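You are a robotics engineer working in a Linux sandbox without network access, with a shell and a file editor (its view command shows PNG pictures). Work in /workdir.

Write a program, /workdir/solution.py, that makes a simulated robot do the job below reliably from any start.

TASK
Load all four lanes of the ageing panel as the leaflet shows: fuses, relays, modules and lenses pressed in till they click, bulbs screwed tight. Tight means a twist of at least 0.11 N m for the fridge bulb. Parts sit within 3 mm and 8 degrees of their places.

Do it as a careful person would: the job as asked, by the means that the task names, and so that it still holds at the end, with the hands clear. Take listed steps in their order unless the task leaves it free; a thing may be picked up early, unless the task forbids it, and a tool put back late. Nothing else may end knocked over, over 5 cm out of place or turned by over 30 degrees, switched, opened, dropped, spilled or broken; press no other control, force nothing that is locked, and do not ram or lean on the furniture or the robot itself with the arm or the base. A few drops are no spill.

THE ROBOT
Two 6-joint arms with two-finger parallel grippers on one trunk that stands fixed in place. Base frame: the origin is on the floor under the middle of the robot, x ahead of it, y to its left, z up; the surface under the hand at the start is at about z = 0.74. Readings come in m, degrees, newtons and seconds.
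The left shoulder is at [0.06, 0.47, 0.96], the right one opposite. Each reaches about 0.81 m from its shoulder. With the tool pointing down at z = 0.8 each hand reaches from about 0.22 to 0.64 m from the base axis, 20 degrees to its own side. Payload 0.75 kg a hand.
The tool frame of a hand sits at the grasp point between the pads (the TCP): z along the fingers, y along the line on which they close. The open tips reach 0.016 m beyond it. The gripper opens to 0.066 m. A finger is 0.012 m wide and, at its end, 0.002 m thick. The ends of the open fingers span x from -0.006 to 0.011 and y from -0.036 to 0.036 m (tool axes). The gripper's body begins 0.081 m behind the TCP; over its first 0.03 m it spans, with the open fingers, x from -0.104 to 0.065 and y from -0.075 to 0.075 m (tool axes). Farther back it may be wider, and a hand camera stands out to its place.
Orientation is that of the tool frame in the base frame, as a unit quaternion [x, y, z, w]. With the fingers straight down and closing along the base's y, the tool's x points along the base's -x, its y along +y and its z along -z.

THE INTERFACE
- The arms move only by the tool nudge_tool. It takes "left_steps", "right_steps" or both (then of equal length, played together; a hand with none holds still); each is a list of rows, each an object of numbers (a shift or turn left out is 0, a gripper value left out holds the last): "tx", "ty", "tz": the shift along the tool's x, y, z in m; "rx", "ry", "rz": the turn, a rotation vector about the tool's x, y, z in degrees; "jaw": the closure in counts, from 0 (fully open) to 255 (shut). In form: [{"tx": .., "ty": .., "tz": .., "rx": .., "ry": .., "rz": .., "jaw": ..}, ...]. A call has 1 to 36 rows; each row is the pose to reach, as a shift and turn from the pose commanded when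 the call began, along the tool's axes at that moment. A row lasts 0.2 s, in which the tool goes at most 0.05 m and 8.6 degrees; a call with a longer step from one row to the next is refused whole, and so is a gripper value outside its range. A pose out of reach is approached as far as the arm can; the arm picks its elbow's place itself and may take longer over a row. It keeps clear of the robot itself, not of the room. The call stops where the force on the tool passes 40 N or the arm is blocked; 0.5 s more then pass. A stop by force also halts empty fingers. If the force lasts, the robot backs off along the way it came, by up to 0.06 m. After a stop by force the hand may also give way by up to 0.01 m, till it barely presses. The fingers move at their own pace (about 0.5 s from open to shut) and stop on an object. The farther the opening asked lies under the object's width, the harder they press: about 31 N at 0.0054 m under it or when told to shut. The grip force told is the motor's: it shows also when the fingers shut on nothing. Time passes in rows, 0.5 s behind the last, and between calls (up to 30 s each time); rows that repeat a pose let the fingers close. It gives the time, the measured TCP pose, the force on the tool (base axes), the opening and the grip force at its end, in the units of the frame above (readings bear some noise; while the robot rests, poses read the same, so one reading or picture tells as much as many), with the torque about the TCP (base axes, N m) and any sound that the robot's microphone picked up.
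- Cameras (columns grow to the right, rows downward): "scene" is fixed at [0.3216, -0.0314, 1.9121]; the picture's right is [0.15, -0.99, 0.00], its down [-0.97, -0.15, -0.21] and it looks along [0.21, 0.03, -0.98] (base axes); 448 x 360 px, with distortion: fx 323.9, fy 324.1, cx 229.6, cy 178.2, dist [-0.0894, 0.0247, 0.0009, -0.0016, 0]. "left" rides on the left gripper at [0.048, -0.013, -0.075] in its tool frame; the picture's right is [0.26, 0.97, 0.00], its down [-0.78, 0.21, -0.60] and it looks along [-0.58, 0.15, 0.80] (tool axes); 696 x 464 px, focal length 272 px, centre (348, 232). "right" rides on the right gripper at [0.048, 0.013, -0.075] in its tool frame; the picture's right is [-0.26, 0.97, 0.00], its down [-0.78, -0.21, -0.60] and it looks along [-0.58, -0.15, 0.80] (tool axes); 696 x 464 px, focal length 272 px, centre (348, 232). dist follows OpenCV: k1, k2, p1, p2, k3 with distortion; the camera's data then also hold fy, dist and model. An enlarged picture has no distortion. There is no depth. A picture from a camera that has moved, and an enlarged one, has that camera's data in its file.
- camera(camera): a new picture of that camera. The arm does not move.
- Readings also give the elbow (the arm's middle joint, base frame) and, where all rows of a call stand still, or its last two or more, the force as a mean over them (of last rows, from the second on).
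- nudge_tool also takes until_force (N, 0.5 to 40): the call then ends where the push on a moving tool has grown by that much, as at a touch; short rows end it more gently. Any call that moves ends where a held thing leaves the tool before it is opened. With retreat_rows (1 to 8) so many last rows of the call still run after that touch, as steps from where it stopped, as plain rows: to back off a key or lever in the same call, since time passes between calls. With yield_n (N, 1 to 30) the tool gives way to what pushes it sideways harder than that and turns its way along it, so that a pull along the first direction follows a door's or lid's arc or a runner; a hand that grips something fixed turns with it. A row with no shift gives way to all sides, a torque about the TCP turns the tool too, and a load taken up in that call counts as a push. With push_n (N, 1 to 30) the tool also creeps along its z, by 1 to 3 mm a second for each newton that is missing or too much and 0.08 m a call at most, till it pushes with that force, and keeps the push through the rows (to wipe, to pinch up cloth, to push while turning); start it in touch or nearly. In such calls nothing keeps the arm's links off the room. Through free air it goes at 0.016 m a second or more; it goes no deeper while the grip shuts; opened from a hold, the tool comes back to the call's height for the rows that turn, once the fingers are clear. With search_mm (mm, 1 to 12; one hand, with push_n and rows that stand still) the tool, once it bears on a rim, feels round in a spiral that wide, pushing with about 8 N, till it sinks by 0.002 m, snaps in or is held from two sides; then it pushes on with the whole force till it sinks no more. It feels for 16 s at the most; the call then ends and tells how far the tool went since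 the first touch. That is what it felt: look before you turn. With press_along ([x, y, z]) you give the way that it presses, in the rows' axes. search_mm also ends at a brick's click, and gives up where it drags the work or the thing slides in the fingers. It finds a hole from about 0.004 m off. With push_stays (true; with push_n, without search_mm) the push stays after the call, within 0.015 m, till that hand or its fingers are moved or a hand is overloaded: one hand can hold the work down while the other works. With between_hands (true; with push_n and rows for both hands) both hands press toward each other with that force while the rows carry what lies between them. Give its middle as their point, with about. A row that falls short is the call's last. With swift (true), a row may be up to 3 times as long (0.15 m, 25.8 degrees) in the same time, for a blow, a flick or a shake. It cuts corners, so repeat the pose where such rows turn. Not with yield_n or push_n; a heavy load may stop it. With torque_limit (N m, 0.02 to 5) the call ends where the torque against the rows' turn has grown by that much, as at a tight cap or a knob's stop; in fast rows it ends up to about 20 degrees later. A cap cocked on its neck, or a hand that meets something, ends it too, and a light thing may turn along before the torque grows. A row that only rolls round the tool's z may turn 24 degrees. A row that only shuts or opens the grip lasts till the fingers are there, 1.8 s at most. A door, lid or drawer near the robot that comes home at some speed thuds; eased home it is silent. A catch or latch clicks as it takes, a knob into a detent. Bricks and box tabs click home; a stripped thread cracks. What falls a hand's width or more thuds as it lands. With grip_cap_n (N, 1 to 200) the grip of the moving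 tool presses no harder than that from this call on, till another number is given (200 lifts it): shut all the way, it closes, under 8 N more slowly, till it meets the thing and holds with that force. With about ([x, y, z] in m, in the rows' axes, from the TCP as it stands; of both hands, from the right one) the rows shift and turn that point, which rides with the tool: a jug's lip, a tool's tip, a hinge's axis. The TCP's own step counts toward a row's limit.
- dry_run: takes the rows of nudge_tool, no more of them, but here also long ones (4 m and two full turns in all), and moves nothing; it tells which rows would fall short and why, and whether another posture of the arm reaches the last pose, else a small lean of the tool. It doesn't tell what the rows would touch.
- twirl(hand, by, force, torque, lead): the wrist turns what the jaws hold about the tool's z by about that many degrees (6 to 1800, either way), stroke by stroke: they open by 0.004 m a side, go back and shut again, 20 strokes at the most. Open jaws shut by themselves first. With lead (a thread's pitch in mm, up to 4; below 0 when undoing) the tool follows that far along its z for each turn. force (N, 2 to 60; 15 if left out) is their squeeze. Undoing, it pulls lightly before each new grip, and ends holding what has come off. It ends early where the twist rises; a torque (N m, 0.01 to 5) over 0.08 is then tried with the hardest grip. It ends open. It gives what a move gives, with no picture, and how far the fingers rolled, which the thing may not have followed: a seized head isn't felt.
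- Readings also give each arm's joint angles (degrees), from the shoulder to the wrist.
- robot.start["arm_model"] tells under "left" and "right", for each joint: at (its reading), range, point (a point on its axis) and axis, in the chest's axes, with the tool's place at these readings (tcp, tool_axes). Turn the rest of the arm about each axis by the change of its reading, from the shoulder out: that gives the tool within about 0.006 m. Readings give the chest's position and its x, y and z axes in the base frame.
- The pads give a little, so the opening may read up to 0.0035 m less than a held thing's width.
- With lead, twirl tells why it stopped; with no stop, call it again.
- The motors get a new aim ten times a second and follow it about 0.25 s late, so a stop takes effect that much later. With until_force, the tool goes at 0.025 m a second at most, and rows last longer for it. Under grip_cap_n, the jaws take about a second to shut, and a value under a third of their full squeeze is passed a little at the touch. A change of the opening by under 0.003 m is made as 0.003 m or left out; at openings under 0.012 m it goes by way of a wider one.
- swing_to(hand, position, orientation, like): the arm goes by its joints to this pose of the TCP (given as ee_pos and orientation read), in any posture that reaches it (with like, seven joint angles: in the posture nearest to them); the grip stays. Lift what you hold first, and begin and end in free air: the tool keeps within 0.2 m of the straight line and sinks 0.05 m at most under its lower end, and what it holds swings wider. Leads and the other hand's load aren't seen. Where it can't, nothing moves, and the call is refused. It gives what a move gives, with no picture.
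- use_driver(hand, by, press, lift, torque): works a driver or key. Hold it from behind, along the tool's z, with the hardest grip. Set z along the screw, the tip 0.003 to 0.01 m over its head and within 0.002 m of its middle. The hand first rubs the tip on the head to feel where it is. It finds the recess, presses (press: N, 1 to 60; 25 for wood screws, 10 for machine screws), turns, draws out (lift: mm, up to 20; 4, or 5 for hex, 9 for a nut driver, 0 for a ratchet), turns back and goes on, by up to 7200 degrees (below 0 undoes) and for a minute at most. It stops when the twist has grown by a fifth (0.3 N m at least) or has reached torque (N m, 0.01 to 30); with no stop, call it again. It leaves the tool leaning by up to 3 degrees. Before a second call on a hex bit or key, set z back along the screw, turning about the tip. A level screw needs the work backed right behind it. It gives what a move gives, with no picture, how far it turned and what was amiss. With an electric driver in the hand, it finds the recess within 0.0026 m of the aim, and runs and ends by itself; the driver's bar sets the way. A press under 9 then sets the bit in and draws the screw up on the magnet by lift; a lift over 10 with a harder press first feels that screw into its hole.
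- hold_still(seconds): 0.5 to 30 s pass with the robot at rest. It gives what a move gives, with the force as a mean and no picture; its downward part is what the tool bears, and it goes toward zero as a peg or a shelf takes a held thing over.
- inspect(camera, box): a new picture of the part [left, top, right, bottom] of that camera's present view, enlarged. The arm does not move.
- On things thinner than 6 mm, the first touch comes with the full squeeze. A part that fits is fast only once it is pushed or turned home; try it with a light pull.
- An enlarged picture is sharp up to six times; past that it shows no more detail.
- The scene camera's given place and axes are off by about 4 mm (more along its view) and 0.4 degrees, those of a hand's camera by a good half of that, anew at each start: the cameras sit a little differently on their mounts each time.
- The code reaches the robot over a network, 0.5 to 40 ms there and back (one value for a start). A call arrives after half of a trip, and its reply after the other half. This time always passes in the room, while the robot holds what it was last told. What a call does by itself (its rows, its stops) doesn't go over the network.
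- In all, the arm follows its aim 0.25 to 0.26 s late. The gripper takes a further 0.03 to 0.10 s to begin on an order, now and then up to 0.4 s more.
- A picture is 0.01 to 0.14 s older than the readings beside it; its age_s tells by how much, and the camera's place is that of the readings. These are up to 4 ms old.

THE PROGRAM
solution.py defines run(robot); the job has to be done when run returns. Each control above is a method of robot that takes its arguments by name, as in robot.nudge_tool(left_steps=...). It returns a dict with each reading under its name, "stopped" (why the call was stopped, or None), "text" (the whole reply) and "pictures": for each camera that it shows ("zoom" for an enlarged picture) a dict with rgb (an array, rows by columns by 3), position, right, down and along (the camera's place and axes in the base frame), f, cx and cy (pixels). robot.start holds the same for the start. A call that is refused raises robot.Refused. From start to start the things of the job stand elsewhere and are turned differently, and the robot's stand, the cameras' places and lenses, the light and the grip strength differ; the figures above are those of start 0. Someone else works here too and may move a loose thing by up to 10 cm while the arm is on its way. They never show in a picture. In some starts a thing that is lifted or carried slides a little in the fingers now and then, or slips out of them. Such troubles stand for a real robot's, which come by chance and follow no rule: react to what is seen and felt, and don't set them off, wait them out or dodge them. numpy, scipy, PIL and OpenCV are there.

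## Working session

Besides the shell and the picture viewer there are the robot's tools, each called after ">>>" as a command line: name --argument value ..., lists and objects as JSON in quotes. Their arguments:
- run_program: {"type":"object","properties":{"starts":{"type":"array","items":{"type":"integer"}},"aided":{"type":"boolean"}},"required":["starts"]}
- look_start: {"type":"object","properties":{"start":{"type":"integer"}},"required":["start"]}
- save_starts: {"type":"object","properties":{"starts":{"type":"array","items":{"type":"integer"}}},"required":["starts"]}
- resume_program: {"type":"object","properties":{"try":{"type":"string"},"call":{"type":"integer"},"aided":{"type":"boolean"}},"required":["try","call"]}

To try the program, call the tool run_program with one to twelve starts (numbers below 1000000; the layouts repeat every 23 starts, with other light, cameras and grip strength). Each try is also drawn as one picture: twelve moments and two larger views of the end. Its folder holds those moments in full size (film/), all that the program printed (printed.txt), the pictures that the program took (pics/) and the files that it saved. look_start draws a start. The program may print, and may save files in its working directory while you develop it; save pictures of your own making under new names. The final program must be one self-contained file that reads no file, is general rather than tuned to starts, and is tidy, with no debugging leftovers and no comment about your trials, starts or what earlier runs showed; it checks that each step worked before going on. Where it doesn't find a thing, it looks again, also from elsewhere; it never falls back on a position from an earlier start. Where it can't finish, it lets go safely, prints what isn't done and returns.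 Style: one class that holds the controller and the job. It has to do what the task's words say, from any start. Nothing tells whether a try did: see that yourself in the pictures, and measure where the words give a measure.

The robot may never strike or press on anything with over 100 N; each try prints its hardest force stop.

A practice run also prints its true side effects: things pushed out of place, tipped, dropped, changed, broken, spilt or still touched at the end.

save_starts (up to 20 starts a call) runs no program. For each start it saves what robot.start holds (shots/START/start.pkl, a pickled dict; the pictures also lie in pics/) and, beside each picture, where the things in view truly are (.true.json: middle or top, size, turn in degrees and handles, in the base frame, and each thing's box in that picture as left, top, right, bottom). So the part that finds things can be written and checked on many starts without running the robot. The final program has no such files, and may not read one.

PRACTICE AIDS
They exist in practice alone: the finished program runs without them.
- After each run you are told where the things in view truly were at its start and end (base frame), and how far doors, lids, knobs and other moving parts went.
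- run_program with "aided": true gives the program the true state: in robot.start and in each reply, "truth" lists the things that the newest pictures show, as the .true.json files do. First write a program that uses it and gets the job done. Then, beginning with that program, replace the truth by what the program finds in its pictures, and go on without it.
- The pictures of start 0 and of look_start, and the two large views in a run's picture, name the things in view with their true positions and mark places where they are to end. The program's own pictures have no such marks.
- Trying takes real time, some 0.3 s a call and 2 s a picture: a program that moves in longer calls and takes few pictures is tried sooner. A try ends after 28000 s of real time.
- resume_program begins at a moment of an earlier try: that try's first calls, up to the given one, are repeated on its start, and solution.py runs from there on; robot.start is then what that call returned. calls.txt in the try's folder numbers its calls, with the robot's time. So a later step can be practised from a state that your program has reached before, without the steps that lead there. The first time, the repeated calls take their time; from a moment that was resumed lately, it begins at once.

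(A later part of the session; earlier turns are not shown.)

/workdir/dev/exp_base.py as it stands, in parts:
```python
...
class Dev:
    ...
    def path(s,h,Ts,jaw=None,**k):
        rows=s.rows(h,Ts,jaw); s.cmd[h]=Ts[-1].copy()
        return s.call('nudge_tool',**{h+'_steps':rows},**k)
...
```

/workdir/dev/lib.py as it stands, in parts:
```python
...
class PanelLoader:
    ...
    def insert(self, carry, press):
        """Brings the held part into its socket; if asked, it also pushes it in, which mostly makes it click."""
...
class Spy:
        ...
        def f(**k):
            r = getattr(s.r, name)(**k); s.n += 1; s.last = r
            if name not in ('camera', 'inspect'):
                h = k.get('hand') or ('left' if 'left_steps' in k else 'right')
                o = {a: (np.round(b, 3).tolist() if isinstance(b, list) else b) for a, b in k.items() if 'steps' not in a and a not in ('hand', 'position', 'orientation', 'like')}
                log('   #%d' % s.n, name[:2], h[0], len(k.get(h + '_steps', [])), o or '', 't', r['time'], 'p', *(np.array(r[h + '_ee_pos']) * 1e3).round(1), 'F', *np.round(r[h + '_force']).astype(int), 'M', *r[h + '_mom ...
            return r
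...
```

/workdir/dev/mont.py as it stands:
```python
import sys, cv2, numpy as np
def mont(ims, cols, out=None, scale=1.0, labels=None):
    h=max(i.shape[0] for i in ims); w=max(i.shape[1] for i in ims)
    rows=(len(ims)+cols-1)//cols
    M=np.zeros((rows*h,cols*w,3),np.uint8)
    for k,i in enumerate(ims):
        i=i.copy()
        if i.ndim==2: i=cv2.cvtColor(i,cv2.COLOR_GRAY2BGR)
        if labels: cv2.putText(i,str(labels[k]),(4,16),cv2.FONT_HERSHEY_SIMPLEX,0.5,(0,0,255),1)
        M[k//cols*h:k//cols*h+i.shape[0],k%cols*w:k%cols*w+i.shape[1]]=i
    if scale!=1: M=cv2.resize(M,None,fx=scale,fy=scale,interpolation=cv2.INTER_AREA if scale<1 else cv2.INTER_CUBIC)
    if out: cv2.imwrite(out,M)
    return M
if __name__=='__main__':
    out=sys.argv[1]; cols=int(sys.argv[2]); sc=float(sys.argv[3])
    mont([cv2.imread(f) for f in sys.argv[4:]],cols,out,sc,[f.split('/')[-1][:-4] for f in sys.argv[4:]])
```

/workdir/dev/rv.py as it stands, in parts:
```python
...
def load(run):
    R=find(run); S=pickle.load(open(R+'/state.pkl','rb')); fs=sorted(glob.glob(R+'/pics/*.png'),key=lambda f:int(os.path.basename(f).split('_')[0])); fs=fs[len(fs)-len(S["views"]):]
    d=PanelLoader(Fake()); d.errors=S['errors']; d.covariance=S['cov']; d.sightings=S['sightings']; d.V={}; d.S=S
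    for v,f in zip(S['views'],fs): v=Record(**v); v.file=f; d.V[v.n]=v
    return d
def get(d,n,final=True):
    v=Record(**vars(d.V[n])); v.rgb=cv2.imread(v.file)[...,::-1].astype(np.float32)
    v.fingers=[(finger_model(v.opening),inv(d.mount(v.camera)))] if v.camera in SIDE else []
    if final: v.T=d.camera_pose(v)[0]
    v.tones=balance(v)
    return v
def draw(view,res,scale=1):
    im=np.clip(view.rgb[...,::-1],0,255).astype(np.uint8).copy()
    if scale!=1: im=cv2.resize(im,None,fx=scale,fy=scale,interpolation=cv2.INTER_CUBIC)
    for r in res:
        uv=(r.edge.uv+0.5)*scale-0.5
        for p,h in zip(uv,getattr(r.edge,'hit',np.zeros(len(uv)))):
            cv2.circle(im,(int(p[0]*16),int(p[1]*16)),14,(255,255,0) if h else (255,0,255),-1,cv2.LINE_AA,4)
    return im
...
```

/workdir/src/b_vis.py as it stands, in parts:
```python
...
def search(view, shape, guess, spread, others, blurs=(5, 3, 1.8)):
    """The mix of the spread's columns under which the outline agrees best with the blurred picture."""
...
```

```bash
cd /workdir && for s in 0 1 2 3; do ls -l --time-style=full-iso runs/035_start$s/pics | awk 'NR==2{a=$7} END{print a,$7,NR}'; ls -l --time-style=full-iso runs/035_start$s/ | awk '{print $7,$9}' | tr '\n' ' '; echo; done; du -sh runs; df -h /workdir | tail -1
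cat > dev/brief.py <<'E'
import sys,re,glob
def find(run):
    a=str(run).split(':'); return sorted(glob.glob('/workdir/runs/%03d_*%s'%(int(a[0]),'start'+a[1] if len(a)>1 else '')))[-1]
def nums(s): return [float(x) for x in re.findall(r'-?\d+\.?\d*(?:e-?\d+)?',s)]
line='';n=0;out=[]
for l in open(find(sys.argv[1])+'/dev.txt'):
    l=re.sub(r' +',' ',l.strip()); w=l.split(' ')[0]
    v=nums(l.split('[',1)[1].split(']')[0]) if '[' in l and w in('off','pressed','home','find','held','twist') else None
    if l.startswith('#'):
        n=int(w[1:])
        for k,t in (('snap','SNAP'),('thud','THUD'),('pop','POP'),('left the tool','SLIP'),('passed its limit','FSTOP'),('leant','LEANT'),('crack','CRACK'),('out of reach','REACH')):
            if k in l.split(' w ')[-1]: line+=' '+t
    elif w=='=====': out.append(line); line='== '+l[6:]
    elif w=='PLAN':
        m=re.findall(r'yaw (-?\d+) lean (-?\d+)',l); h=re.search(r'(left|right) cost (\S+)',l); to=re.search(r' to (\w+)',l)
        out.append(line); line='  #%d '%n+('none' if not h else '%s c%s %s/%s>%s %s/%s:'%(h.group(1)[0],h.group(2),*m[0],to.group(1),*m[1]))
    elif w=='find':
        sh=re.search(r'(-?\d\.\d\d) (-?\d\.\d\d)',l).groups(); line+=' f(%s,%s)'%sh
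    elif w=='held':
        sh=float(re.search(r'(-?\d\.\d\d) ',l).group(1))
        if sh<0.45 or max(map(abs,v[:3]))>2.5 or max(map(abs,v[3:]))>4: line+=' h(%.2f|%.0f,%.0f,%.0f|%.0f,%.0f,%.0f)'%(sh,*v)
    elif w=='off': line+=' [%.1f %.1f %.1f]'%tuple(v[:3])
    elif w=='pressed': line+=' p%s:%.1f'%(l.split()[1],-v[2])
    elif w=='home': line+=' H(%s|%.1f %.1f %.1f|%.0f %.0f %.0f)'%(re.search(r'(\d\.\d\d) ',l).group(1),*v)
    elif w=='bulb': line+=' z'+l.split()[1]
    elif w=='twist': line+='/'+l.split()[1]
    elif w in('TROUBLE','stroke','NOTE'): line+=' '+l
out.append(line)
a=int(sys.argv[2]) if len(sys.argv)>2 else 0; b=int(sys.argv[3]) if len(sys.argv)>3 else 999
print('\n'.join(o[:int(sys.argv[4]) if len(sys.argv)>4 else 330] for o in out[1:][a:b]))
E
python3 dev/brief.py 35:1 0 75
```

```text
00:00:00.000000000 00:00:00.000000000 7353
  00:00:00.000000000 calls.txt 05:42:51.209424358 dev.txt 05:45:31.518604871 film 00:00:00.000000000 film.png 05:42:44.016217007 pics 05:39:53.449841883 printed.txt 02:55:19.934617691 solution.py 05:42:51.450599020 state.pkl 
00:00:00.000000000 00:00:00.000000000 2281
  00:00:00.000000000 calls.txt 03:41:58.947087217 dev.txt 03:42:56.962336067 film 00:00:00.000000000 film.png 03:41:54.476499183 pics 03:41:58.947087217 printed.txt 02:55:20.595662141 solution.py 03:41:59.058333951 state.pkl 
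00:00:00.000000000 00:00:00.000000000 6549
  00:00:00.000000000 calls.txt 05:29:57.614061948 dev.txt 05:32:36.794576555 film 00:00:00.000000000 film.png 05:29:49.016562900 pics 05:24:32.947328620 printed.txt 02:55:19.934943251 solution.py 05:29:57.978570750 state.pkl 
00:00:00.000000000 00:00:00.000000000 2349
  00:00:00.000000000 calls.txt 04:06:31.102387753 dev.txt 04:07:35.261702295 film 00:00:00.000000000 film.png 04:06:26.770180437 pics 04:06:31.102387753 printed.txt 02:55:20.269561681 solution.py 04:06:31.298387760 state.pkl 
3.4G	runs
/dev/vda        252G  5.0G   77G   7% /
== fuse 3
  #27 l c13.7 11/40>0 -91/40: f(0.76,0.42) [0.1 -0.2 6.3]
  #65 r c3.5 89/35>3 89/35: f(0.73,0.31) [0.2 0.4 5.3] SNAP p12:6.0 H(0.78|0.1 -0.6 -0.1|0 0 0)
== fuse 2
  #85 l c13.7 11/40>0 -91/40: f(0.80,0.39) [0.1 -0.0 6.4]
  #106 r c3.5 88/35>2 89/35: f(0.70,0.28) h(0.58|1,3,-1|1,-0,0) h(0.60|-1,-3,1|-1,0,-0) [-0.1 0.5 6.3] SNAP p12:6.3 H(0.75|-0.0 -0.4 0.4|0 -0 0)
== fuse 1
  #127 l c13.7 11/40>0 -91/40: f(0.76,0.39) [0.1 -1.1 6.2]
  #145 r c3.4 88/35>1 89/35: f(0.69,0.28) h(0.65|1,3,-1|1,-0,-0) [-0.1 0.3 6.7] SNAP p12:6.8 H(0.73|-0.1 -0.3 0.3|0 -1 0)
== fuse 0
  #170 l c4.5 11/35>0 -91/35: f(0.77,0.40) [-0.0 -0.7 6.5] SNAP p12:6.4 H(0.79|0.0 0.3 0.1|-1 -1 -0)
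== blue relay 3
  #195 l c8.9 -72/15>None -90/15: f(0.65,0.58) f(0.78,0.65)
  #210 r c1.5 91/15>3 89/15: f(0.85,0.63) [-1.1 -0.6 8.4] p12:5.0 SNAP p20:4.2 H(0.96|-0.7 -0.4 0.6|-1 2 1)
== black relay 2
  #231 r c2.0 91/25>2 89/25: f(0.64,0.59) [0.8 0.5 6.2] p12:3.7 SNAP p20:3.5 H(0.69|-0.5 -0.5 1.1|-3 4 0)
== black relay 1
  #252 l c10.6 -71/15>None -90/15: f(0.62,0.63) f(0.72,0.79)
  #271 r c3.1 -0/35>1 -1/35: f(0.73,0.53) [1.0 0.1 6.8] p12:3.7 SNAP p20:3.8 H(0.82|0.7 0.3 -0.2|3 0 1)
== blue relay 0
  #293 l c10.8 -4/50>0 -1/50: f(0.89,0.42) [-0.4 -0.4 9.1] p12:0.6 h(0.66|1,0,-1|-0,6,-0) h(0.55|-1,0,1|-1,-6,-0) [-1.4 0.6 9.7] p12:0.8 h(0.59|-0,-0,-0|1,4,-1) [1.4 0.2 7.4] p12:3.7 p20:2.0 H(0.94|1.1 1.2 1.5|-3 0 1) SNAP p12:1.2 H(0.91|1.2 1.4 0.7|-3 -1 1)
== module 3
  #351 r c2.1 36/5>3 -1/5: f(0.98,0.41) [-0.3 -0.2 1.6] SNAP p12:1.5 H(0.96|0.0 -0.2 0.6|-0 -0 -0)
== module 2
  #375 r c2.0 -3/10>2 -1/10: f(0.98,0.47) [-0.5 -0.3 1.9] SNAP p12:1.6 H(0.98|-0.5 -0.1 1.3|-1 0 0)
== module 1
  #394 r c2.7 -5/5>1 -1/5: f(0.98,0.27) [-0.4 -0.3 1.7] p12:0.5 SNAP p20:1.1 H(0.96|-0.2 -0.1 1.1|-0 0 0)
== module 0
  #415 r c4.2 34/25>0 -1/25: f(0.96,0.60) [-0.7 -0.2 2.1] p12:0.9 SNAP p20:1.1 H(0.93|-0.3 0.1 0.9|-0 -0 -0)
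== orange lens 3
  #439 r c2.4 19/15>3 -1/15: f(0.96,0.39) [0.3 0.7 5.6] p12:0.7 [-0.5 -0.2 2.0] p12:0.8 SNAP p20:1.3 H(0.99|-0.2 -0.0 0.7|-0 0 -1)
== clear lens 2
  #471 r c2.4 -9/15>2 -1/15: f(1.00,0.71) h(0.99|1,-0,3|-0,1,-0) [-0.6 -0.4 1.6] p12:2.0 p20:0.3 H(0.99|-0.6 -0.4 0.4|0 0 -0) FSTOP p12:-0.2 H(1.00|-0.1 -0.1 0.4|-0 0 -0) p12:5.9 p20:6.3 p27:6.4 p33:6.4 H(1.00|0.1 0.0 0.4|-0 -1 1)
== orange lens 1
  #515 r c3.1 -7/30>1 -1/30: f(1.00,0.60) [1.3 2.6 11.3] [0.8 2.0 10.9] [1.4 1.0 10.0] [2.6 2.2 12.4] [1.8 2.3 10.3] [0.1 0.8 9.0] p12:4.0 [0.2 1.5 11.0] [0.0 1.0 9.1] p12:4.3 [2.1 1.2 11.9] [1.4 1.4 10.0] [2.5 1.2 11.8] [2.1 2.1 10.9] [2.8 1.4 9.8] [1.6 1.8 9.9] TROUBLE insert
  #694 none
== clear lens 0
  #694 r c3.6 -32/30>0 -1/30: f(1.00,0.78) [4.1 1.7 13.1] [0.3 3.8 13.7] [2.4 1.9 12.1] [1.9 3.4 13.6] [1.4 3.1 13.3] [2.3 2.0 13.6] [1.3 1.3 11.1] [1.1 2.3 10.6] [0.9 1.6 10.6] [3.0 3.1 13.4] [2.3 2.1 11.8] [1.7 2.2 11.4] [2.1 2.4 12.0] [0.8 2.4 10.9] TROUBLE insert
  #897 l c4.4 -85/30>0 -91/30: f(1.00,0.45) [3.0 -1.2 14.4] [2.2 -2.0 14.3] [2.8 -1.4 14.1] [2.1 -1.9 14.2] [2.5 -1.8 13.9] [2.1 -1.9 13.9] [2.2 -1.7 13.8] [2.3 -2.1 13.8] [2.7 -2.5 13.8] [3.0 -1.1 13.7] [2.1 -1.6 13.8] [3.0 -1.6 13.7] [3.3 -2.5 13.8] [3.2 -1.7 13.7] TROUBLE insert
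  #1039 none
== bulb 3
  #1039 l c18.3 -15/50>0 -46/50: f(0.69,-0.28) TROUBLE pick
  #1077 l c18.3 -15/50>0 -46/50: f(0.68,-0.30) TROUBLE pick
  #1115 l c18.3 -15/50>0 -46/50: f(0.70,-0.27) TROUBLE pick
  #1153 l c18.3 -15/50>0 -46/50: f(0.68,-0.30) TROUBLE pick
  #1191 l c18.3 -15/50>0 -46/50: f(0.69,-0.29) TROUBLE pick
  #1229 l c18.3 -15/50>0 -46/50: f(0.64,-0.31) TROUBLE pick
  #1267 l c18.3 -15/50>0 -46/50: f(0.71,-0.29) TROUBLE pick
  #1305 l c18.3 -15/50>0 -46/50: f(0.68,-0.30) TROUBLE pick
== bulb 2
  #1343 l c18.3 -15/50>0 -46/50: f(0.69,-0.25) TROUBLE pick
  #1381 l c18.3 -15/50>0 -46/50: f(0.68,-0.23) TROUBLE pick
  #1419 l c18.3 -15/50>0 -46/50: f(0.69,-0.29) TROUBLE pick
  #1457 l c18.3 -15/50>0 -46/50: f(0.69,-0.29) TROUBLE pick
  #1495 l c18.3 -15/50>0 -46/50: f(0.68,-0.30) TROUBLE pick
  #1533 l c18.3 -15/50>0 -46/50: f(0.70,-0.28) TROUBLE pick
  #1571 l c18.3 -15/50>0 -46/50: f(0.70,-0.19) TROUBLE pick
  #1609 l c18.3 -15/50>0 -46/50: f(0.69,-0.29) TROUBLE pick
== bulb 1
  #1647 l c18.4 -15/50>0 -46/50: f(0.68,-0.29) TROUBLE pick
  #1685 l c18.3 -15/50>0 -46/50: f(0.69,-0.30) TROUBLE pick
  #1723 l c18.4 -15/50>0 -46/50: f(0.69,-0.29) TROUBLE pick
  #1761 l c18.3 -15/50>0 -46/50: f(0.68,-0.30) TROUBLE pick
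  #1799 l c18.4 -15/50>0 -46/50: f(0.68,-0.27) TROUBLE pick
  #1837 l c18.4 -15/50>0 -46/50: f(0.68,-0.20) TROUBLE pick
  #1875 l c18.4 -15/50>0 -46/50: f(0.66,-0.32) TROUBLE pick
  #1913 l c18.3 -15/50>0 -46/50: f(0.68,-0.31) TROUBLE pick
== bulb 0
  #1951 l c6.3 -15/50>0 -46/50: f(0.65,-0.28) TROUBLE pick
  #1989 l c6.3 -15/50>0 -46/50: f(0.65,-0.20) TROUBLE pick
  #2027 l c6.3 -15/50>0 -46/50: f(0.67,-0.31) TROUBLE pick
  #2065 l c6.3 -15/50>0 -46/50: f(0.63,-0.30) TROUBLE pick
  #2103 l c6.3 -15/50>0 -46/50: f(0.66,-0.25) TROUBLE pick
  #2141 l c6.3 -15/50>0 -46/50: f(0.67,-0.25) TROUBLE pick
  #2179 l c6.3 -15/50>0 -46/50: f(0.65,-0.32) TROUBLE pick
```

```bash
cd /workdir && python3 dev/brief.py 35:2 0 12 420; echo; python3 dev/brief.py 35:3 0 70 300
```

```text
== fuse 3
  #57 l c14.5 4/40>0 -90/40: f(0.82,0.43) [0.2 -0.2 6.0]
  #77 r c4.7 90/39>3 90/40: f(0.79,0.28) [0.3 -1.0 5.7] [0.3 0.9 5.6] [0.3 0.8 5.3] p12:3.0 p20:0.6 [-0.1 -0.9 5.9] [-0.1 -0.4 5.5] p12:1.4 p20:0.3 [0.1 0.4 5.7] p12:2.1 p20:0.4 [0.2 1.3 6.0] p12:3.3 p20:0.3 [0.2 -0.8 5.8] p12:1.5 p20:0.2 [-0.0 -0.7 5.9] [-0.6 -2.2 5.5] [0.1 -1.0 5.7] [-0.0 -0.5 5.7] [-0.1 -1.5 5.6] [-0.9 -1.7 5.0] TROUBLE insert
  #261 l c14.6 4/40>0 -90/40: f(0.85,0.36) [0.0 -0.0 6.4]
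  #280 r c4.6 90/41>3 90/40: f(0.74,0.26) h(0.66|0,1,-0|-6,0,1) h(0.66|0,1,-1|-5,0,0) [3.7 2.7 15.5] h(0.47|-0,-2,0|-6,0,-1) h(0.42|-0,-1,1|-5,0,1) [5.1 0.6 16.6] h(0.50|-0,-4,-2|-5,0,-1) h(0.52|-1,3,-12|-5,1,-2) [2.8 5.0 2.6] p12:0.4 p20:0.3 h(0.43|-1,-1,12|0,1,3) h(0.51|1,2,4|7,0,0) [4.9 1.7 18.6] h(0.41|1,0,-1|-3,-0,-2) [4.5 0.2 18.4] h(0.41|1,0,-1|-2,-1,-1) [5.5 0.7 17.4] h(0.51|-1,-7,-1|1,0,-2) [4.0 2.0 16.3] h(
  #488 l c14.9 4/40>0 -90/40: f(0.82,0.35) [0.1 -0.6 5.8]
  #506 r c4.7 90/40>3 90/40: f(0.75,0.56) TROUBLE pick
  #558 r c4.6 90/39>3 90/40: f(0.78,0.54) TROUBLE pick
  #608 r c4.5 90/38>3 90/40: f(0.74,0.52) TROUBLE pick
== fuse 2
  #658 r c4.6 91/39>2 90/40: f(0.78,0.52) TROUBLE pick
  #709 r c4.5 90/39>2 90/40: f(0.87,0.55) TROUBLE pick

== fuse 3
  #27 l c13.8 7/40>0 -90/40: f(0.81,0.40) [0.2 -0.7 6.1]
  #64 r c3.8 89/35>3 90/35: f(0.74,0.33) [0.1 0.9 5.8] [0.1 -0.4 5.7] p12:4.1 p20:1.6 h(0.70|-0,1,-1|-11,0,1) [0.3 0.9 7.3] [0.4 -0.3 5.5] [0.3 0.2 5.9] [0.4 0.6 5.6] [0.4 -0.3 5.8] [0.4 -0.5 5.7] [0.5 -0.1 5.7] [0.5 0.7 5.7] [0.6 0.2 5.5] [0.4 -0.2 5.9] [-1.1 -1.8 4.3] p12:2.5 p20:0.4 [0.4 1.0 5.5]
  #226 l c13.8 7/40>0 -90/40: f(0.83,0.39) [0.2 -0.5 6.0]
  #246 r c3.6 89/35>3 90/35: f(0.74,0.32) [8.5 1.2 15.7] [8.1 0.1 15.9] [8.4 0.9 15.4] [2.7 6.2 15.8] h(0.59|0,1,-0|-5,0,0) [5.7 3.4 14.7] h(0.42|0,3,-1|-5,-0,-1) [5.0 4.0 14.9] h(0.51|-0,-5,1|-2,-0,-0) h(0.36|-1,5,-0|-5,0,0) h(0.46|-0,-4,1|-3,0,0) [5.6 -3.2 16.6] h(0.51|-0,-2,2|4,0,-2) [7.0 -4.3 17
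  #468 l c13.9 7/40>0 -90/40: f(0.82,0.38) [0.2 -0.1 6.4]
  #486 r c4.0 90/35>3 90/35: f(0.75,0.32) h(0.63|0,1,-1|-5,0,1) h(0.56|-0,0,-0|-4,0,0) [5.0 3.2 14.8] h(0.51|-0,0,-0|-5,-0,0) [5.3 1.0 15.1] h(0.46|2,2,-4|-13,-0,-4) [9.2 -0.2 11.4] h(0.41|1,0,1|2,-0,-1) h(0.45|1,-2,-2|-4,-0,-1) h(0.41|-1,-4,-8|-1,1,-3) [1.6 -1.7 5.3] h(0.39|-1,0,-6|-11,-1,-0) h(0.8
  #696 l c14.1 7/40>0 -90/40: f(0.82,0.38) [-0.1 0.1 6.5]
  #713 r c3.6 89/35>3 90/35: f(0.78,0.32) h(0.60|0,1,-0|-5,0,0) [6.2 3.1 13.8] h(0.51|-0,0,-0|-5,0,-0) [5.1 2.5 14.8] h(0.41|0,2,-1|-3,0,1) [5.3 4.6 14.6] h(0.40|0,1,-0|0,-0,0) h(0.41|0,1,-0|-1,0,0) h(0.38|-0,2,3|2,-0,1) [5.4 3.8 18.3] h(0.33|0,1,0|0,0,0) h(0.30|0,0,1|2,-0,-0) h(0.27|-0,0,1|2,-0,0) 
== fuse 2
  #919 r c1.2 -32/15>2 90/15: f(0.77,0.36) [0.0 0.0 6.2] SNAP p12:6.3 H(0.79|-0.1 -0.6 0.7|0 0 0)
== fuse 1
  #936 none
== fuse 0
  #936 none
== blue relay 3
  #936 l c9.0 -61/15>None -90/15: f(0.00,-1.43) TROUBLE pick
  #976 l c9.0 -65/15>None -90/15: f(0.79,0.58) f(0.83,0.72)
  #989 r c1.5 88/20>3 90/20: f(0.79,0.70) [0.3 0.5 6.8] p12:3.8 SNAP p20:3.4 H(0.93|-0.8 -0.7 1.6|-3 2 0)
== black relay 2
  #1011 r c2.3 91/30>2 90/30: f(0.60,0.60) [0.5 0.4 7.4] p12:3.7 p20:1.9 H(0.65|-1.2 -1.4 6.2|-1 1 1) p12:1.7 SNAP p20:4.1 H(0.82|-0.5 -0.0 -0.2|-0 3 1)
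== black relay 1
  #1043 r c6.4 88/50>1 90/50: f(0.77,0.41) h(0.88|0,3,-1|-3,1,-1) [0.1 -1.9 5.5] p12:2.6 p20:1.0 H(0.80|0.3 0.2 3.7|2 -0 1) p12:3.1 p20:3.7 p27:4.0 SNAP FSTOP p33:4.1 H(0.79|0.2 -0.4 0.1|4 1 0)
== blue relay 0
  #1078 l c10.4 12/50>0 -0/50: f(0.85,0.42) h(0.73|0,0,1|0,7,1) [0.1 -0.7 7.8] p12:0.5 SNAP p20:9.0 H(0.86|-0.2 -0.3 0.3|-3 1 1)
== module 3
  #1103 r c2.0 21/10>3 -0/10: f(0.98,0.55) [0.8 0.6 8.8] p12:4.3 [1.3 0.7 9.1] [1.3 1.2 10.2] [1.2 0.3 9.7] [1.1 0.9 9.5] [1.9 1.5 9.9] [0.5 0.9 9.8] [0.4 0.7 9.8] p12:8.2 p20:0.3 H(0.97|-0.4 -0.2 2.4|-1 0 0) p12:4.4 p20:8.4 p27:8.9 p33:9.2 H(0.97|-0.4 -0.6 2.5|-1 0 0) p12:4.5 p20:8.1 p27:9.1 p33:9.
== module 2
  #1223 r c2.0 -2/10>2 -0/10: f(0.98,0.48) [1.0 -0.1 9.9] p12:6.1 p20:1.5 H(0.99|3.1 -0.3 4.1|-0 -6 -0) TROUBLE home
  #1248 r c2.0 -0/11>2 -0/5: f(0.98,0.51) [2.9 -0.5 11.0] [3.6 -0.6 11.5] [1.9 -0.0 10.1] [2.7 1.2 10.2] [1.1 0.3 9.8] [2.6 0.7 11.2] [3.0 0.8 10.7] [1.5 1.4 10.3] [3.4 0.8 10.8] [1.7 1.6 10.1] [2.8 0.3 10.1] [2.9 1.0 11.2] [1.8 0.8 10.6] [2.9 1.5 11.0] TROUBLE insert
  #1438 r c2.0 24/10>2 -0/10: f(0.98,0.51) [4.5 3.0 18.7] [4.5 4.3 18.4] [4.8 3.9 18.7] [4.8 4.0 18.4] [4.4 3.3 18.4] [3.4 3.2 18.5] [3.9 4.1 18.4] [4.6 2.5 18.4] [4.5 2.5 18.5] [3.9 3.2 18.6] [3.2 2.9 18.6] [3.9 2.8 18.6] [3.8 0.1 18.5] [3.7 3.4 18.6] TROUBLE insert
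  #1637 r c2.1 30/5>2 -0/5: f(0.98,0.36) [8.5 5.5 31.4] [7.9 5.6 31.5] [8.2 7.5 31.3] [4.2 3.2 18.5] [5.2 2.2 18.5] [5.0 2.9 18.5] [4.1 3.4 18.9] [4.0 3.4 18.7] [4.1 3.9 18.7] [3.4 0.2 11.3] [3.1 0.9 12.0] [4.2 3.5 18.8] [3.2 1.5 12.6] [1.3 0.7 10.8] TROUBLE insert
  #1834 none
== module 1
  #1834 none
== module 0
  #1834 none
== orange lens 3
  #1834 r c2.7 19/25>3 -0/25: f(0.99,0.71) [1.7 0.3 10.2] [2.1 0.5 10.7] [3.6 0.1 13.1] [1.1 1.4 11.1] [1.4 -0.4 10.0] [2.0 0.0 9.9] [1.5 0.7 10.2] [2.6 0.3 11.4] [1.4 1.2 10.9] [3.5 0.4 13.1] [2.5 1.2 10.8] [1.9 1.2 10.7] [1.3 0.2 9.3] [1.9 -1.0 8.8] TROUBLE insert
  #2020 r c2.4 29/15>3 0/15: f(0.83,0.58) h(0.57|-3,-0,-3|-0,-17,-0) [9.8 4.8 30.0] h(0.43|-0,0,0|-0,0,-0) [7.5 5.0 32.3] h(0.43|-1,-0,2|-0,3,-0) [7.3 4.1 32.1] h(0.63|2,0,3|0,16,1) h(0.77|0,-0,-1|-1,5,1) h(0.51|-4,1,-3|-1,-9,1) [7.1 8.6 28.7] h(0.43|-8,-1,9|2,12,3) h(0.51|-2,1,1|2,4,3) h(0.48|-3,0,
  #2231 none
== clear lens 2
  #2231 r c2.4 5/15>2 -0/15: f(1.00,0.73) [4.1 3.0 17.9] [3.7 2.3 17.9] [4.7 2.4 17.9] [3.5 2.9 18.0] [3.6 2.3 16.1] [3.4 2.9 14.4] [4.5 2.2 15.2] [2.2 2.2 15.8] [4.2 1.7 16.2] [3.5 1.7 16.4] [2.7 2.2 14.9] [2.6 2.7 14.8] [3.9 1.6 15.8] [1.9 2.4 15.3] TROUBLE insert
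  #2424 r c2.4 10/15>2 -0/15: f(1.00,0.80) [10.7 6.4 38.6] h(0.64|-1,-0,1|-0,5,-0) [11.8 7.8 38.1] h(0.60|-1,-0,1|0,5,0) [8.5 8.9 36.3] h(0.42|-1,-0,1|-0,5,0) h(0.40|-0,-0,0|-0,1,0) [8.4 8.5 36.3] h(0.43|-1,1,1|-1,2,2) h(0.41|-1,1,0|0,1,2) [8.2 8.0 37.4] h(0.48|-0,-0,0|0,4,-1) [9.2 7.9 36.5] h(0.58|
  #2634 none
== orange lens 1
  #2634 none
== clear lens 0
  #2634 none
== bulb 3
  #2634 l c18.2 0/50>0 -30/50: f(0.72,0.56) [-0.6 0.1 8.0]
  #2652 r c6.2 29/49>3 -15/50: f(1.00,0.72) [3.3 -1.4 17.6] [3.0 0.1 19.2] [3.5 -0.8 17.7] [2.6 1.7 18.7] [3.3 0.9 19.6] [2.3 1.4 20.2] [4.3 2.0 20.9] [3.6 1.5 20.0] [3.2 -0.2 20.6] [3.1 0.9 19.8] [1.3 2.0 18.9] [4.3 0.9 20.7] [3.2 1.5 20.1] [2.7 -0.3 20.6] TROUBLE insert
  #2839 l c18.2 15/50>0 -30/50: f(0.78,0.51) [-0.2 0.1 7.9]
  #2859 r c6.1 29/49>3 -15/50: f(1.00,0.71) [3.6 1.6 19.9] [2.2 1.3 19.8] [4.1 1.0 18.3] [1.7 0.7 18.9] [3.6 -0.2 19.7] [2.3 1.9 18.8] [4.8 0.8 19.6] [3.3 1.9 19.6] [3.6 -0.3 19.4] [4.3 1.4 19.7] [2.8 1.5 19.9] [5.2 1.4 18.9] [4.4 2.0 20.6] [1.0 -1.5 17.3] TROUBLE insert
  #3043 l c18.2 30/50>0 -30/50: f(0.72,0.63) [-0.6 0.1 8.1]
  #3063 r c6.1 29/49>3 -15/50: f(1.00,0.72) [3.6 1.4 17.8] [3.3 0.3 18.2] [3.8 0.5 18.4] [3.8 1.8 18.9] [3.7 -0.4 20.3] [2.4 1.2 18.1] [5.0 0.8 18.6] [3.0 1.9 19.3] [3.9 1.2 20.1] [3.9 2.7 19.2] [2.7 2.6 18.4] [4.6 2.1 19.8] [2.7 4.1 18.6] [2.1 2.5 18.6] TROUBLE insert
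  #3245 l c18.3 45/50>0 -30/50: f(0.80,0.69) [-0.4 0.0 8.0]
  #3265 r c6.1 29/49>3 -15/50: f(1.00,0.73) [2.0 0.1 17.8] [1.8 2.2 18.7] [5.3 1.2 19.5] [2.4 1.7 18.9] [4.3 0.3 19.8] [2.1 0.6 19.5] [5.4 1.1 19.8] [3.4 1.7 18.9] [3.3 0.6 19.1] [3.5 2.2 19.0] [2.2 1.7 19.5] [4.7 1.1 19.9] [3.1 0.4 18.2] [3.8 0.4 17.9] TROUBLE insert
== bulb 2
  #3449 none
== bulb 1
  #3449 none
== bulb 0
  #3449 none
```

```bash
cd /workdir && awk '/#48[0-9] /,/#514 /' runs/035_start1/dev.txt | sed 's/  */ /g' | cut -c1-190 | head -60; awk '/#52[0-9] /,/#540 /' runs/035_start1/dev.txt | sed 's/  */ /g' | cut -c1-190 | head -40
```

```text
 #480 nu r 1 {'grip_cap_n': 200} t 714.3 p 594.9 -304.3 774.4 F 5 1 -5 M 0.02 0.0 -0.04 w 35.6 31.0 
 held clear lens 0.99 0.67 [ 1.26 -0.24 2.83 -0.14 0.92 -0.16] at [ 590.5 -313. 752.6] [([0.595, -0.306, 0.754], -98.0, 0)]
 #482 nu r 3 t 715.6 p 594.0 -303.3 788.6 F 3 2 -5 M -0.11 0.1 0.02 w 35.6 31.2 
 #483 nu r 17 t 719.6 p 465.4 -130.1 815.8 F 1 0 3 M -0.08 0.12 -0.08 w 35.6 31.1 
 sight 484 panel ('0.71 629', array([ 0.03, -0.04, 0.01, 0. , -0.03, -0.04]))
 held clear lens 0.95 0.54 [-0.99 0.1 0.42 0.03 -1.07 0.2 ] at [ 465.1 -139.9 795.3] [([0.468, -0.134, 0.795], -91.0, 1)]
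 #485 nu r 4 t 721.6 p 466.9 -128.4 805.3 F -6 -5 1 M 0.04 -0.08 0.02 w 35.6 30.6 
 sight 486 panel ('0.69 617', array([ 0.19, -0.11, -0.17, -0. , 0.02, -0.04]))
 held clear lens 0.79 0.06 [ 0.03 -0.05 -0.06 -0.11 0.26 -0.11] at [ 466.1 -138.2 784.7] [([0.469, -0.133, 0.785], -90.0, 0)]
 al [ 0.98 -1.02 3.98 0.29 -0.51 0.15]
 #487 nu r 2 t 723.1 p 467.1 -128.3 805.3 F -2 -3 2 M -0.06 0.04 0.01 w 35.6 31.1 
 al [ 0.78 -1.12 3.98 0.29 -0.51 0.15]
 #488 nu r 2 t 724.1 p 467.5 -128.9 805.2 F -3 -2 2 M 0.08 0.04 -0.09 w 35.6 30.8 
 al [ 0.3 -0.44 3.88 0.46 -0.39 -0.29]
 #489 nu r 5 t 725.6 p 466.3 -130.7 797.8 F -2 -2 3 M 0.05 -0.05 -0.02 w 35.6 31.3 
 sight 490 panel ('0.69 608', array([-0.05, -0. , -0.41, -0.03, 0.05, -0. ]))
 held clear lens 0.97 0.06 [-0.02 0.05 0.04 0.1 -0.22 0.08] at [ 465.3 -140.7 777.3] [([0.469, -0.135, 0.777], -90.0, 1)]
 off [-0.55 -0.41 1.57 -0.67 0.36 0.19]
 #491 nu r 6 t 727.9 p 466.4 -130.6 795.8 F -4 -4 17 M 0.14 -0.21 0.07 w 35.6 30.7 
 pressed 12 [-0.02 0.16 -2.01 0.14 0.23 -0.21]
 #492 nu r 6 t 729.7 p 466.5 -130.6 795.5 F -2 -3 24 M 0.33 0.06 0.14 w 35.6 30.9 
 pressed 20 [-0.1 0.1 -0.33 0.23 0.37 0.04]
 #493 nu r 2 t 730.6 p 466.6 -130.8 796.0 F 0 0 0 M -0.04 -0.04 0.06 w 35.6 31.0 
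 #494 nu r 1 t 731.5 p 466.6 -130.8 796.1 F -4 -3 -1 M 0.07 -0.15 0.08 w 47.5 0.1 
 #495 nu r 5 t 733.1 p 466.4 -130.3 820.6 F 2 2 -4 M 0.1 -0.15 0.04 w 47.5 0.2 
 sight 496 panel ('0.70 630', array([-0.05, -0.04, -0.15, -0.02, 0.01, 0.01]))
 home clear lens 0.99 0.40 [-0.61 -0.38 0.42 0.09 0. -0.03] at [ 465.4 -140.8 776. ] [([0.469, -0.135, 0.775], -90.0, 0)]
 #497 nu r 1 t 734.8 p 466.3 -130.6 821.1 F 0 -1 -5 M 0.12 -0.15 0.05 w 5.0 0.2 
 #498 nu r 3 t 735.9 p 470.2 -131.0 811.6 F -6 -6 2 M -0.14 0.07 0.0 w 5.0 0.1 
 al [ 0.96 0.82 4.07 0.16 -0.35 0.08]
 #499 nu r 5 t 737.4 p 469.4 -131.7 806.6 F -5 -5 5 M 0.07 -0.07 0.06 w 5.0 0.1 
 #500 nu r 6 t 738.4 p 469.6 -131.2 806.8 F 2 2 2 M -0.18 0.09 -0.01 w 5.0 0.1 stops so far: 1, the hardest at 40 N / stopped in row 3 (right hand): the force on the tool passed its limit at
 pressed 12 [ 0.31 0.48 0.17 -0.01 -0.25 0.11]
 #501 nu r 2 t 739.3 p 469.8 -130.9 807.2 F 2 2 -4 M -0.11 0.05 0.0 w 5.0 0.1 stops so far: 1, the hardest at 40 N
 #502 nu r 4 t 740.6 p 472.8 -127.7 837.0 F 1 1 -5 M 0.09 -0.13 0.03 w 5.0 0.1 stops so far: 1, the hardest at 40 N
 #503 nu r 1 t 741.6 p 473.3 -127.1 838.5 F 3 4 -3 M -0.11 0.1 -0.01 w 40.1 0.1 stops so far: 1, the hardest at 40 N
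 sight 504 panel ('0.75 676', array([-0.13, 0.08, 0.08, -0.02, -0.02, 0.02]))
 home clear lens 1.00 0.44 [-0.06 -0.06 0.41 -0.02 0.03 -0.01] at [ 466.1 -140.7 775.9] [([0.469, -0.135, 0.775], -90.0, 0)]
 #505 nu r 1 t 743.3 p 473.3 -126.7 839.1 F 2 1 -4 M 0.07 -0.13 0.04 w 4.1 0.0 stops so far: 1, the hardest at 40 N
 #506 nu r 7 t 745.2 p 474.9 -128.4 823.1 F 1 0 3 M -0.07 0.15 -0.07 w 4.1 0.0 stops so far: 1, the hardest at 40 N
 al [-1.32 -0.21 15.18 0.37 -0.29 0.08]
 #507 nu r 2 t 746.1 p 474.4 -128.8 823.2 F -2 -2 -2 M 0.07 -0.11 0.04 w 4.1 0.0 stops so far: 1, the hardest at 40 N
 al [-0.7 0.25 15.32 0.48 -0.53 0.21]
 #508 nu r 5 t 747.7 p 473.3 -129.7 813.1 F -5 -5 1 M 0.06 -0.14 0.02 w 4.1 0.1 stops so far: 1, the hardest at 40 N
 #509 nu r 6 t 749.4 p 470.9 -129.5 807.1 F 2 1 4 M -0.1 0.08 -0.01 w 4.1 0.1 stops so far: 1, the hardest at 40 N
 pressed 12 [-2.75 0.23 -5.91 0.02 0.83 -0.09]
 #510 nu r 6 t 751.1 p 471.0 -129.6 806.7 F 1 0 13 M -0.04 -0.02 0.02 w 4.1 0.0 stops so far: 1, the hardest at 40 N
 pressed 20 [-2.66 0.21 -6.32 0.18 0.83 -0.41]
 #511 nu r 6 t 752.9 p 471.0 -129.6 806.6 F 2 2 20 M 0.0 -0.03 0.07 w 4.1 0.1 stops so far: 1, the hardest at 40 N
 pressed 27 [-2.73 0.26 -6.43 0.29 0.95 -0.39]
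 #512 nu r 6 t 754.6 p 471.0 -129.4 806.6 F 4 3 25 M -0.17 0.2 -0.01 w 4.0 0.1 stops so far: 1, the hardest at 40 N
 pressed 33 [-2.72 0.47 -6.43 0.31 0.94 -0.51]
 #513 nu r 3 t 755.7 p 471.8 -128.6 809.3 F 2 1 -4 M -0.08 0.02 0.02 w 4.1 0.0 stops so far: 1, the hardest at 40 N
 #514 nu r 4 t 757.1 p 473.8 -129.4 837.2 F 7 7 -3 M 0.15 -0.07 -0.01 w 4.1 0.0 stops so far: 1, the hardest at 40 N
 #520 nu r 2 t 766.4 p 712.1 -410.9 783.7 F -12 -1 3 M -0.03 -0.18 0.05 w 47.2 0.1 stops so far: 1, the hardest at 40 N
 al [ -2.37 -4.39 -10.91 -1.03 -0.04 -0.11]
 #521 nu r 2 t 767.3 p 712.1 -413.8 779.1 F -6 -1 2 M -0.07 0.19 0.01 w 47.2 0.0 stops so far: 1, the hardest at 40 N
 al [-2.31 -1.55 -6.3 -1.09 -0.04 0.1 ]
 #522 nu r 2 t 768.2 p 711.4 -413.6 775.8 F -1 0 2 M 0.05 -0.03 0.0 w 47.2 0.0 stops so far: 1, the hardest at 40 N
 al [-1.51 -1.68 -3.01 -0.74 -0.32 -0.4 ]
 #523 nu r 2 t 769.2 p 709.8 -415.4 772.3 F -4 0 2 M 0.05 -0.06 -0.01 w 47.2 0.0 stops so far: 1, the hardest at 40 N
 al [ 0.32 0.18 0.45 -0.53 -0.92 -0.45]
 #524 nu r 1 {'grip_cap_n': 200} t 770.1 p 709.5 -415.4 772.1 F -10 -1 3 M 0.01 -0.21 0.05 w 35.6 30.6 stops so far: 1, the hardest at 40 N
 held orange lens 0.84 0.63 [ 0.25 -0.04 0.21 -0.01 -0.07 -0.37] at [ 708.4 -423.1 749.7] [([0.715, -0.414, 0.752], -96.0, 0)]
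 #526 nu r 3 t 771.5 p 710.2 -415.3 788.5 F 13 2 -6 M 0.03 -0.13 0.01 w 35.6 30.2 stops so far: 1, the hardest at 40 N
 #527 nu r 27 t 777.4 p 461.7 -57.3 822.1 F 0 1 3 M -0.09 0.09 -0.1 w 35.6 31.0 stops so far: 1, the hardest at 40 N
 sight 528 panel ('0.70 416', array([ 0.38, -0.08, 0.29, 0.03, -0.1 , -0.07]))
 held orange lens 0.91 0.46 [-0.11 -0.01 0.11 -0.34 -0.87 -0.03] at [470.1 -67.3 803.9] [([0.472, -0.062, 0.804], -91.0, 1)]
 #529 nu r 5 t 779.6 p 462.0 -56.6 811.0 F -2 -3 2 M 0.07 -0.08 0.07 w 35.6 30.5 stops so far: 1, the hardest at 40 N
 sight 530 panel ('0.73 427', array([ 0.41, -0.12, 0.07, 0.02, -0.15, -0.02]))
 held orange lens 0.93 0.47 [ 0.18 -0.06 -0.12 -0.24 -0.02 -0.11] at [470.2 -66.6 792.4] [([0.472, -0.061, 0.792], -90.0, 1)]
 al [-0.97 -0.94 11.87 0.28 0.12 0.16]
 #531 nu r 2 t 781.0 p 463.0 -58.4 811.7 F -3 -2 0 M 0.14 0.0 0.02 w 35.6 31.1 stops so far: 1, the hardest at 40 N
 al [-1.9 1.42 12.7 1.04 0.22 0.23]
 #532 nu r 2 t 782.0 p 461.0 -56.9 811.8 F 0 1 -2 M -0.16 0.01 -0.04 w 35.6 30.9 stops so far: 1, the hardest at 40 N
 al [ 0.37 -0.34 12.68 0.46 -0.26 0.67]
 #533 nu r 5 t 783.5 p 460.5 -57.5 805.0 F -1 -2 2 M -0.08 0.11 -0.09 w 35.6 31.1 stops so far: 1, the hardest at 40 N
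 sight 534 panel ('0.74 477', array([ 0.26, -0.35, 0.09, -0.02, -0.09, -0.09]))
 held orange lens 0.95 0.47 [-0.03 -0.01 0.02 0.05 -0.01 -0.03] at [468.4 -67.7 786.5] [([0.47, -0.062, 0.787], -91.0, 1)]
 off [ 1.32 2.63 11.29 0.27 -0.24 -0.74]
 #535 nu r 2 t 785.0 p 461.2 -57.5 806.0 F 0 0 -4 M -0.04 -0.01 0.05 w 35.6 30.6 stops so far: 1, the hardest at 40 N
 #536 nu r 4 t 786.4 p 464.1 -54.4 818.1 F 0 0 -5 M 0.13 -0.08 0.11 w 35.6 31.3 stops so far: 1, the hardest at 40 N
 sight 537 panel ('0.72 418', array([ 0.23, 0.07, 0.12, 0.04, -0.12, -0.04]))
 held orange lens 0.94 0.46 [-0.13 0. -0.02 -0.04 0.2 -0.02] at [472.1 -64.4 799.5] [([0.474, -0.059, 0.799], -91.0, 1)]
 #538 nu r 5 t 788.4 p 461.5 -56.0 812.6 F 1 2 1 M -0.15 -0.01 -0.05 w 35.6 30.9 stops so far: 1, the hardest at 40 N
 sight 539 panel ('0.72 422', array([ 0.26, -0.07, 0.09, -0.04, -0.14, -0.05]))
 held orange lens 0.94 0.47 [ 0.13 0.01 -0. -0.01 -0.14 0.07] at [469.6 -66. 794. ] [([0.471, -0.06, 0.794], -90.0, 1)]
 al [-0.1 -1.46 13.31 0.33 -0.09 -0.21]
 #540 nu r 2 t 789.9 p 462.9 -57.3 814.4 F 0 2 -2 M -0.12 0.08 -0.08 w 35.6 31.5 stops so far: 1, the hardest at 40 N
```

```bash
cd /workdir && cat > dev/t15.py <<'E'
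import sys; sys.path.insert(0,'/workdir/dev')
from rv import *
d=load('35:0'); ims=[]; ns=[]
for n in (85,89,93,150):
    n=min(d.V,key=lambda k:abs(k-n-0.1)); v=get(d,n); im=draw(v,getattr(v,'fits',[]),3); ns.append(n)
    ims.append(im[60*3:330*3,230*3:470*3]); print(n,[(t['centre'],t['yaw'],t['tilt']) for t in v.truth if 'fuse' in t['name'] and t['centre'][1]<0.05])
mont(ims[1:3],2,'/workdir/v/a.png',1,ns[1:3])
E
python3 dev/t15.py
```

```text
86 [([0.521, -0.205, 0.784], -90.0, 12)]
90 [([0.521, -0.206, 0.781], -90.0, 12)]
95 [([0.521, -0.207, 0.778], -90.0, 12)]
151 [([0.521, -0.206, 0.781], -90.0, 10)]
```

View /workdir/v/a.png

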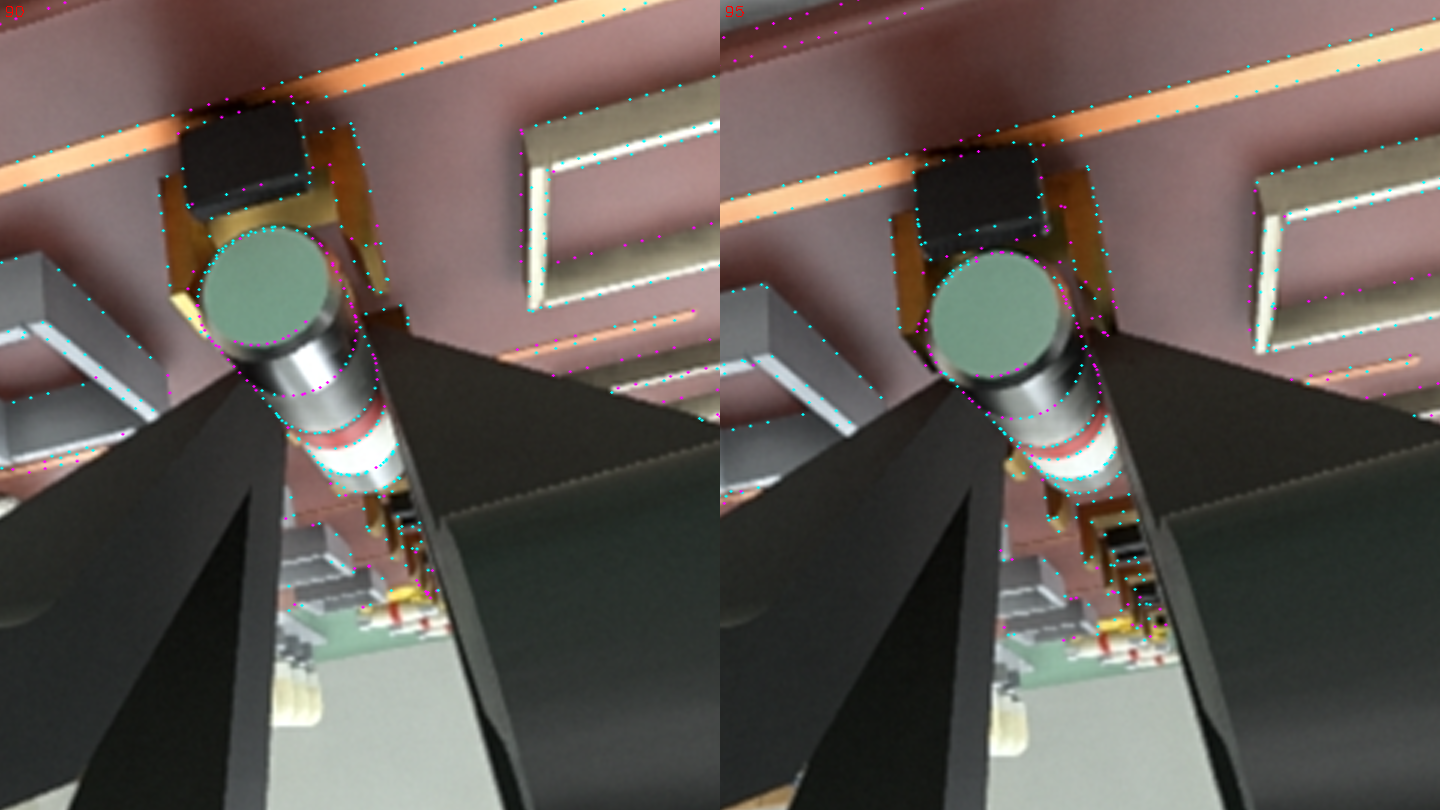

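```bash
cd /workdir && cat > dev/t16.py <<'E'
import re,sys,numpy as np
seats=np.array([5.4,-64.9,-135.1,-205.4])
for s in range(4):
    rows=[];held=None;hand=''
    for l in open('runs/035_start%d/dev.txt'%s):
        l=re.sub(r' +',' ',l.strip())
        if l.startswith('PLAN'):
            if rows:
                r=np.array(rows); print(s,hand,len(r),'est-true y %.2f sd %.2f'%((r[:,0]-r[:,1]).mean(),(r[:,0]-r[:,1]).std()),'z est %.2f true %.2f'%(r[:,2].mean(),r[:,3].mean()),'lane',int(r[0,4]))
            rows=[]; hand=l.split()[2]+' '+re.findall(r'lean (-?\d+)',l+' lean 0')[0] if 'fuse' in l else ''
        if l.startswith('held fuse'):
            m=re.findall(r'\(\[([^\]]*)\]',l); held=[float(x) for x in m[0].split(',')] if len(m)==1 else None
        if l.startswith('off') and hand and held:
            v=[float(x) for x in l[5:-1].split()]; k=np.abs(held[1]*1e3-seats).argmin()
            if v[2]<7: rows.append((v[1],held[1]*1e3-seats[k],v[2],held[2]*1e3-775.2,k))
E
python3 dev/t16.py; python3 -c "
import json,glob
t=json.load(open(glob.glob('shots/0/pics/*scene.true.json')[0])); t=t if isinstance(t,list) else t['things']
seen=set()
for x in t:
    if x['name'] not in seen: seen.add(x['name']); print(x)"
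```

```text
0 left 40 1 est-true y -0.05 sd 0.00 z est 6.21 true 5.80 lane 0
0 right 40 14 est-true y 1.68 sd 0.55 z est 5.78 true 5.80 lane 3
0 left 40 1 est-true y -0.55 sd 0.00 z est 6.71 true 6.80 lane 0
0 left 40 1 est-true y -0.70 sd 0.00 z est 6.25 true 5.80 lane 0
0 left 40 1 est-true y -0.55 sd 0.00 z est 6.29 true 5.80 lane 0
0 left 46 2 est-true y -0.67 sd 0.59 z est 6.22 true 5.80 lane 0
1 left 40 1 est-true y -0.80 sd 0.00 z est 6.32 true 5.80 lane 0
1 right 35 1 est-true y 0.96 sd 0.00 z est 5.30 true 5.80 lane 3
1 left 40 1 est-true y -0.63 sd 0.00 z est 6.40 true 5.80 lane 0
1 right 35 1 est-true y -0.63 sd 0.00 z est 6.30 true 5.80 lane 2
1 left 40 1 est-true y -0.66 sd 0.00 z est 6.20 true 5.80 lane 0
1 right 35 1 est-true y -0.56 sd 0.00 z est 6.69 true 5.80 lane 1
1 left 35 1 est-true y -0.26 sd 0.00 z est 6.46 true 5.80 lane 0
2 left 40 1 est-true y -0.78 sd 0.00 z est 5.98 true 5.80 lane 0
2 right 39 14 est-true y 1.73 sd 0.30 z est 5.62 true 6.01 lane 3
2 left 40 1 est-true y -0.60 sd 0.00 z est 6.37 true 5.80 lane 0
2 left 40 1 est-true y -0.22 sd 0.00 z est 5.84 true 5.80 lane 0
2 left 41 1 est-true y -0.39 sd 0.00 z est 6.12 true 5.80 lane 0
3 left 40 1 est-true y -0.29 sd 0.00 z est 6.14 true 5.80 lane 0
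3 right 35 13 est-true y 1.92 sd 0.92 z est 5.56 true 5.72 lane 3
3 left 40 1 est-true y -1.05 sd 0.00 z est 6.03 true 5.80 lane 0
3 left 40 1 est-true y -0.69 sd 0.00 z est 6.38 true 6.80 lane 0
3 right 35 8 est-true y 0.36 sd 1.92 z est 4.16 true 1.80 lane 3
3 left 40 1 est-true y -0.48 sd 0.00 z est 6.47 true 6.80 lane 0
3 right 15 1 est-true y -0.10 sd 0.00 z est 6.22 true 5.80 lane 2
{'name': 'banded fuse', 'centre': [0.544, 0.303, 0.753], 'size': [0.051, 0.014, 0.014], 'yaw': 12.0, 'tilt': 9, 'foot_top_z': [0.745, 0.761], 'box': [148, 167, 152, 181]}
{'name': 'blue relay', 'centre': [0.349, 0.263, 0.758], 'size': [0.028, 0.022, 0.036], 'yaw': -117.0, 'tilt': 0, 'foot_top_z': [0.74, 0.776]}
{'name': 'black relay', 'centre': [0.361, 0.069, 0.758], 'size': [0.028, 0.022, 0.036], 'yaw': -86.0, 'tilt': 0, 'foot_top_z': [0.74, 0.776], 'box': [199, 229, 209, 237]}
{'name': 'chip module', 'centre': [0.446, -0.334, 0.746], 'size': [0.026, 0.044, 0.013], 'yaw': -121.0, 'tilt': 0, 'foot_top_z': [0.74, 0.753], 'box': [312, 219, 325, 233]}
{'name': 'clear lens', 'centre': [0.584, -0.338, 0.751], 'size': [0.036, 0.054, 0.023], 'yaw': -86.0, 'tilt': 0, 'foot_top_z': [0.74, 0.763], 'box': [317, 181, 329, 197]}
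{'name': 'orange lens', 'centre': [0.683, -0.37, 0.751], 'size': [0.036, 0.054, 0.023], 'yaw': -106.0, 'tilt': 0, 'foot_top_z': [0.74, 0.763], 'box': [327, 156, 342, 174]}
```

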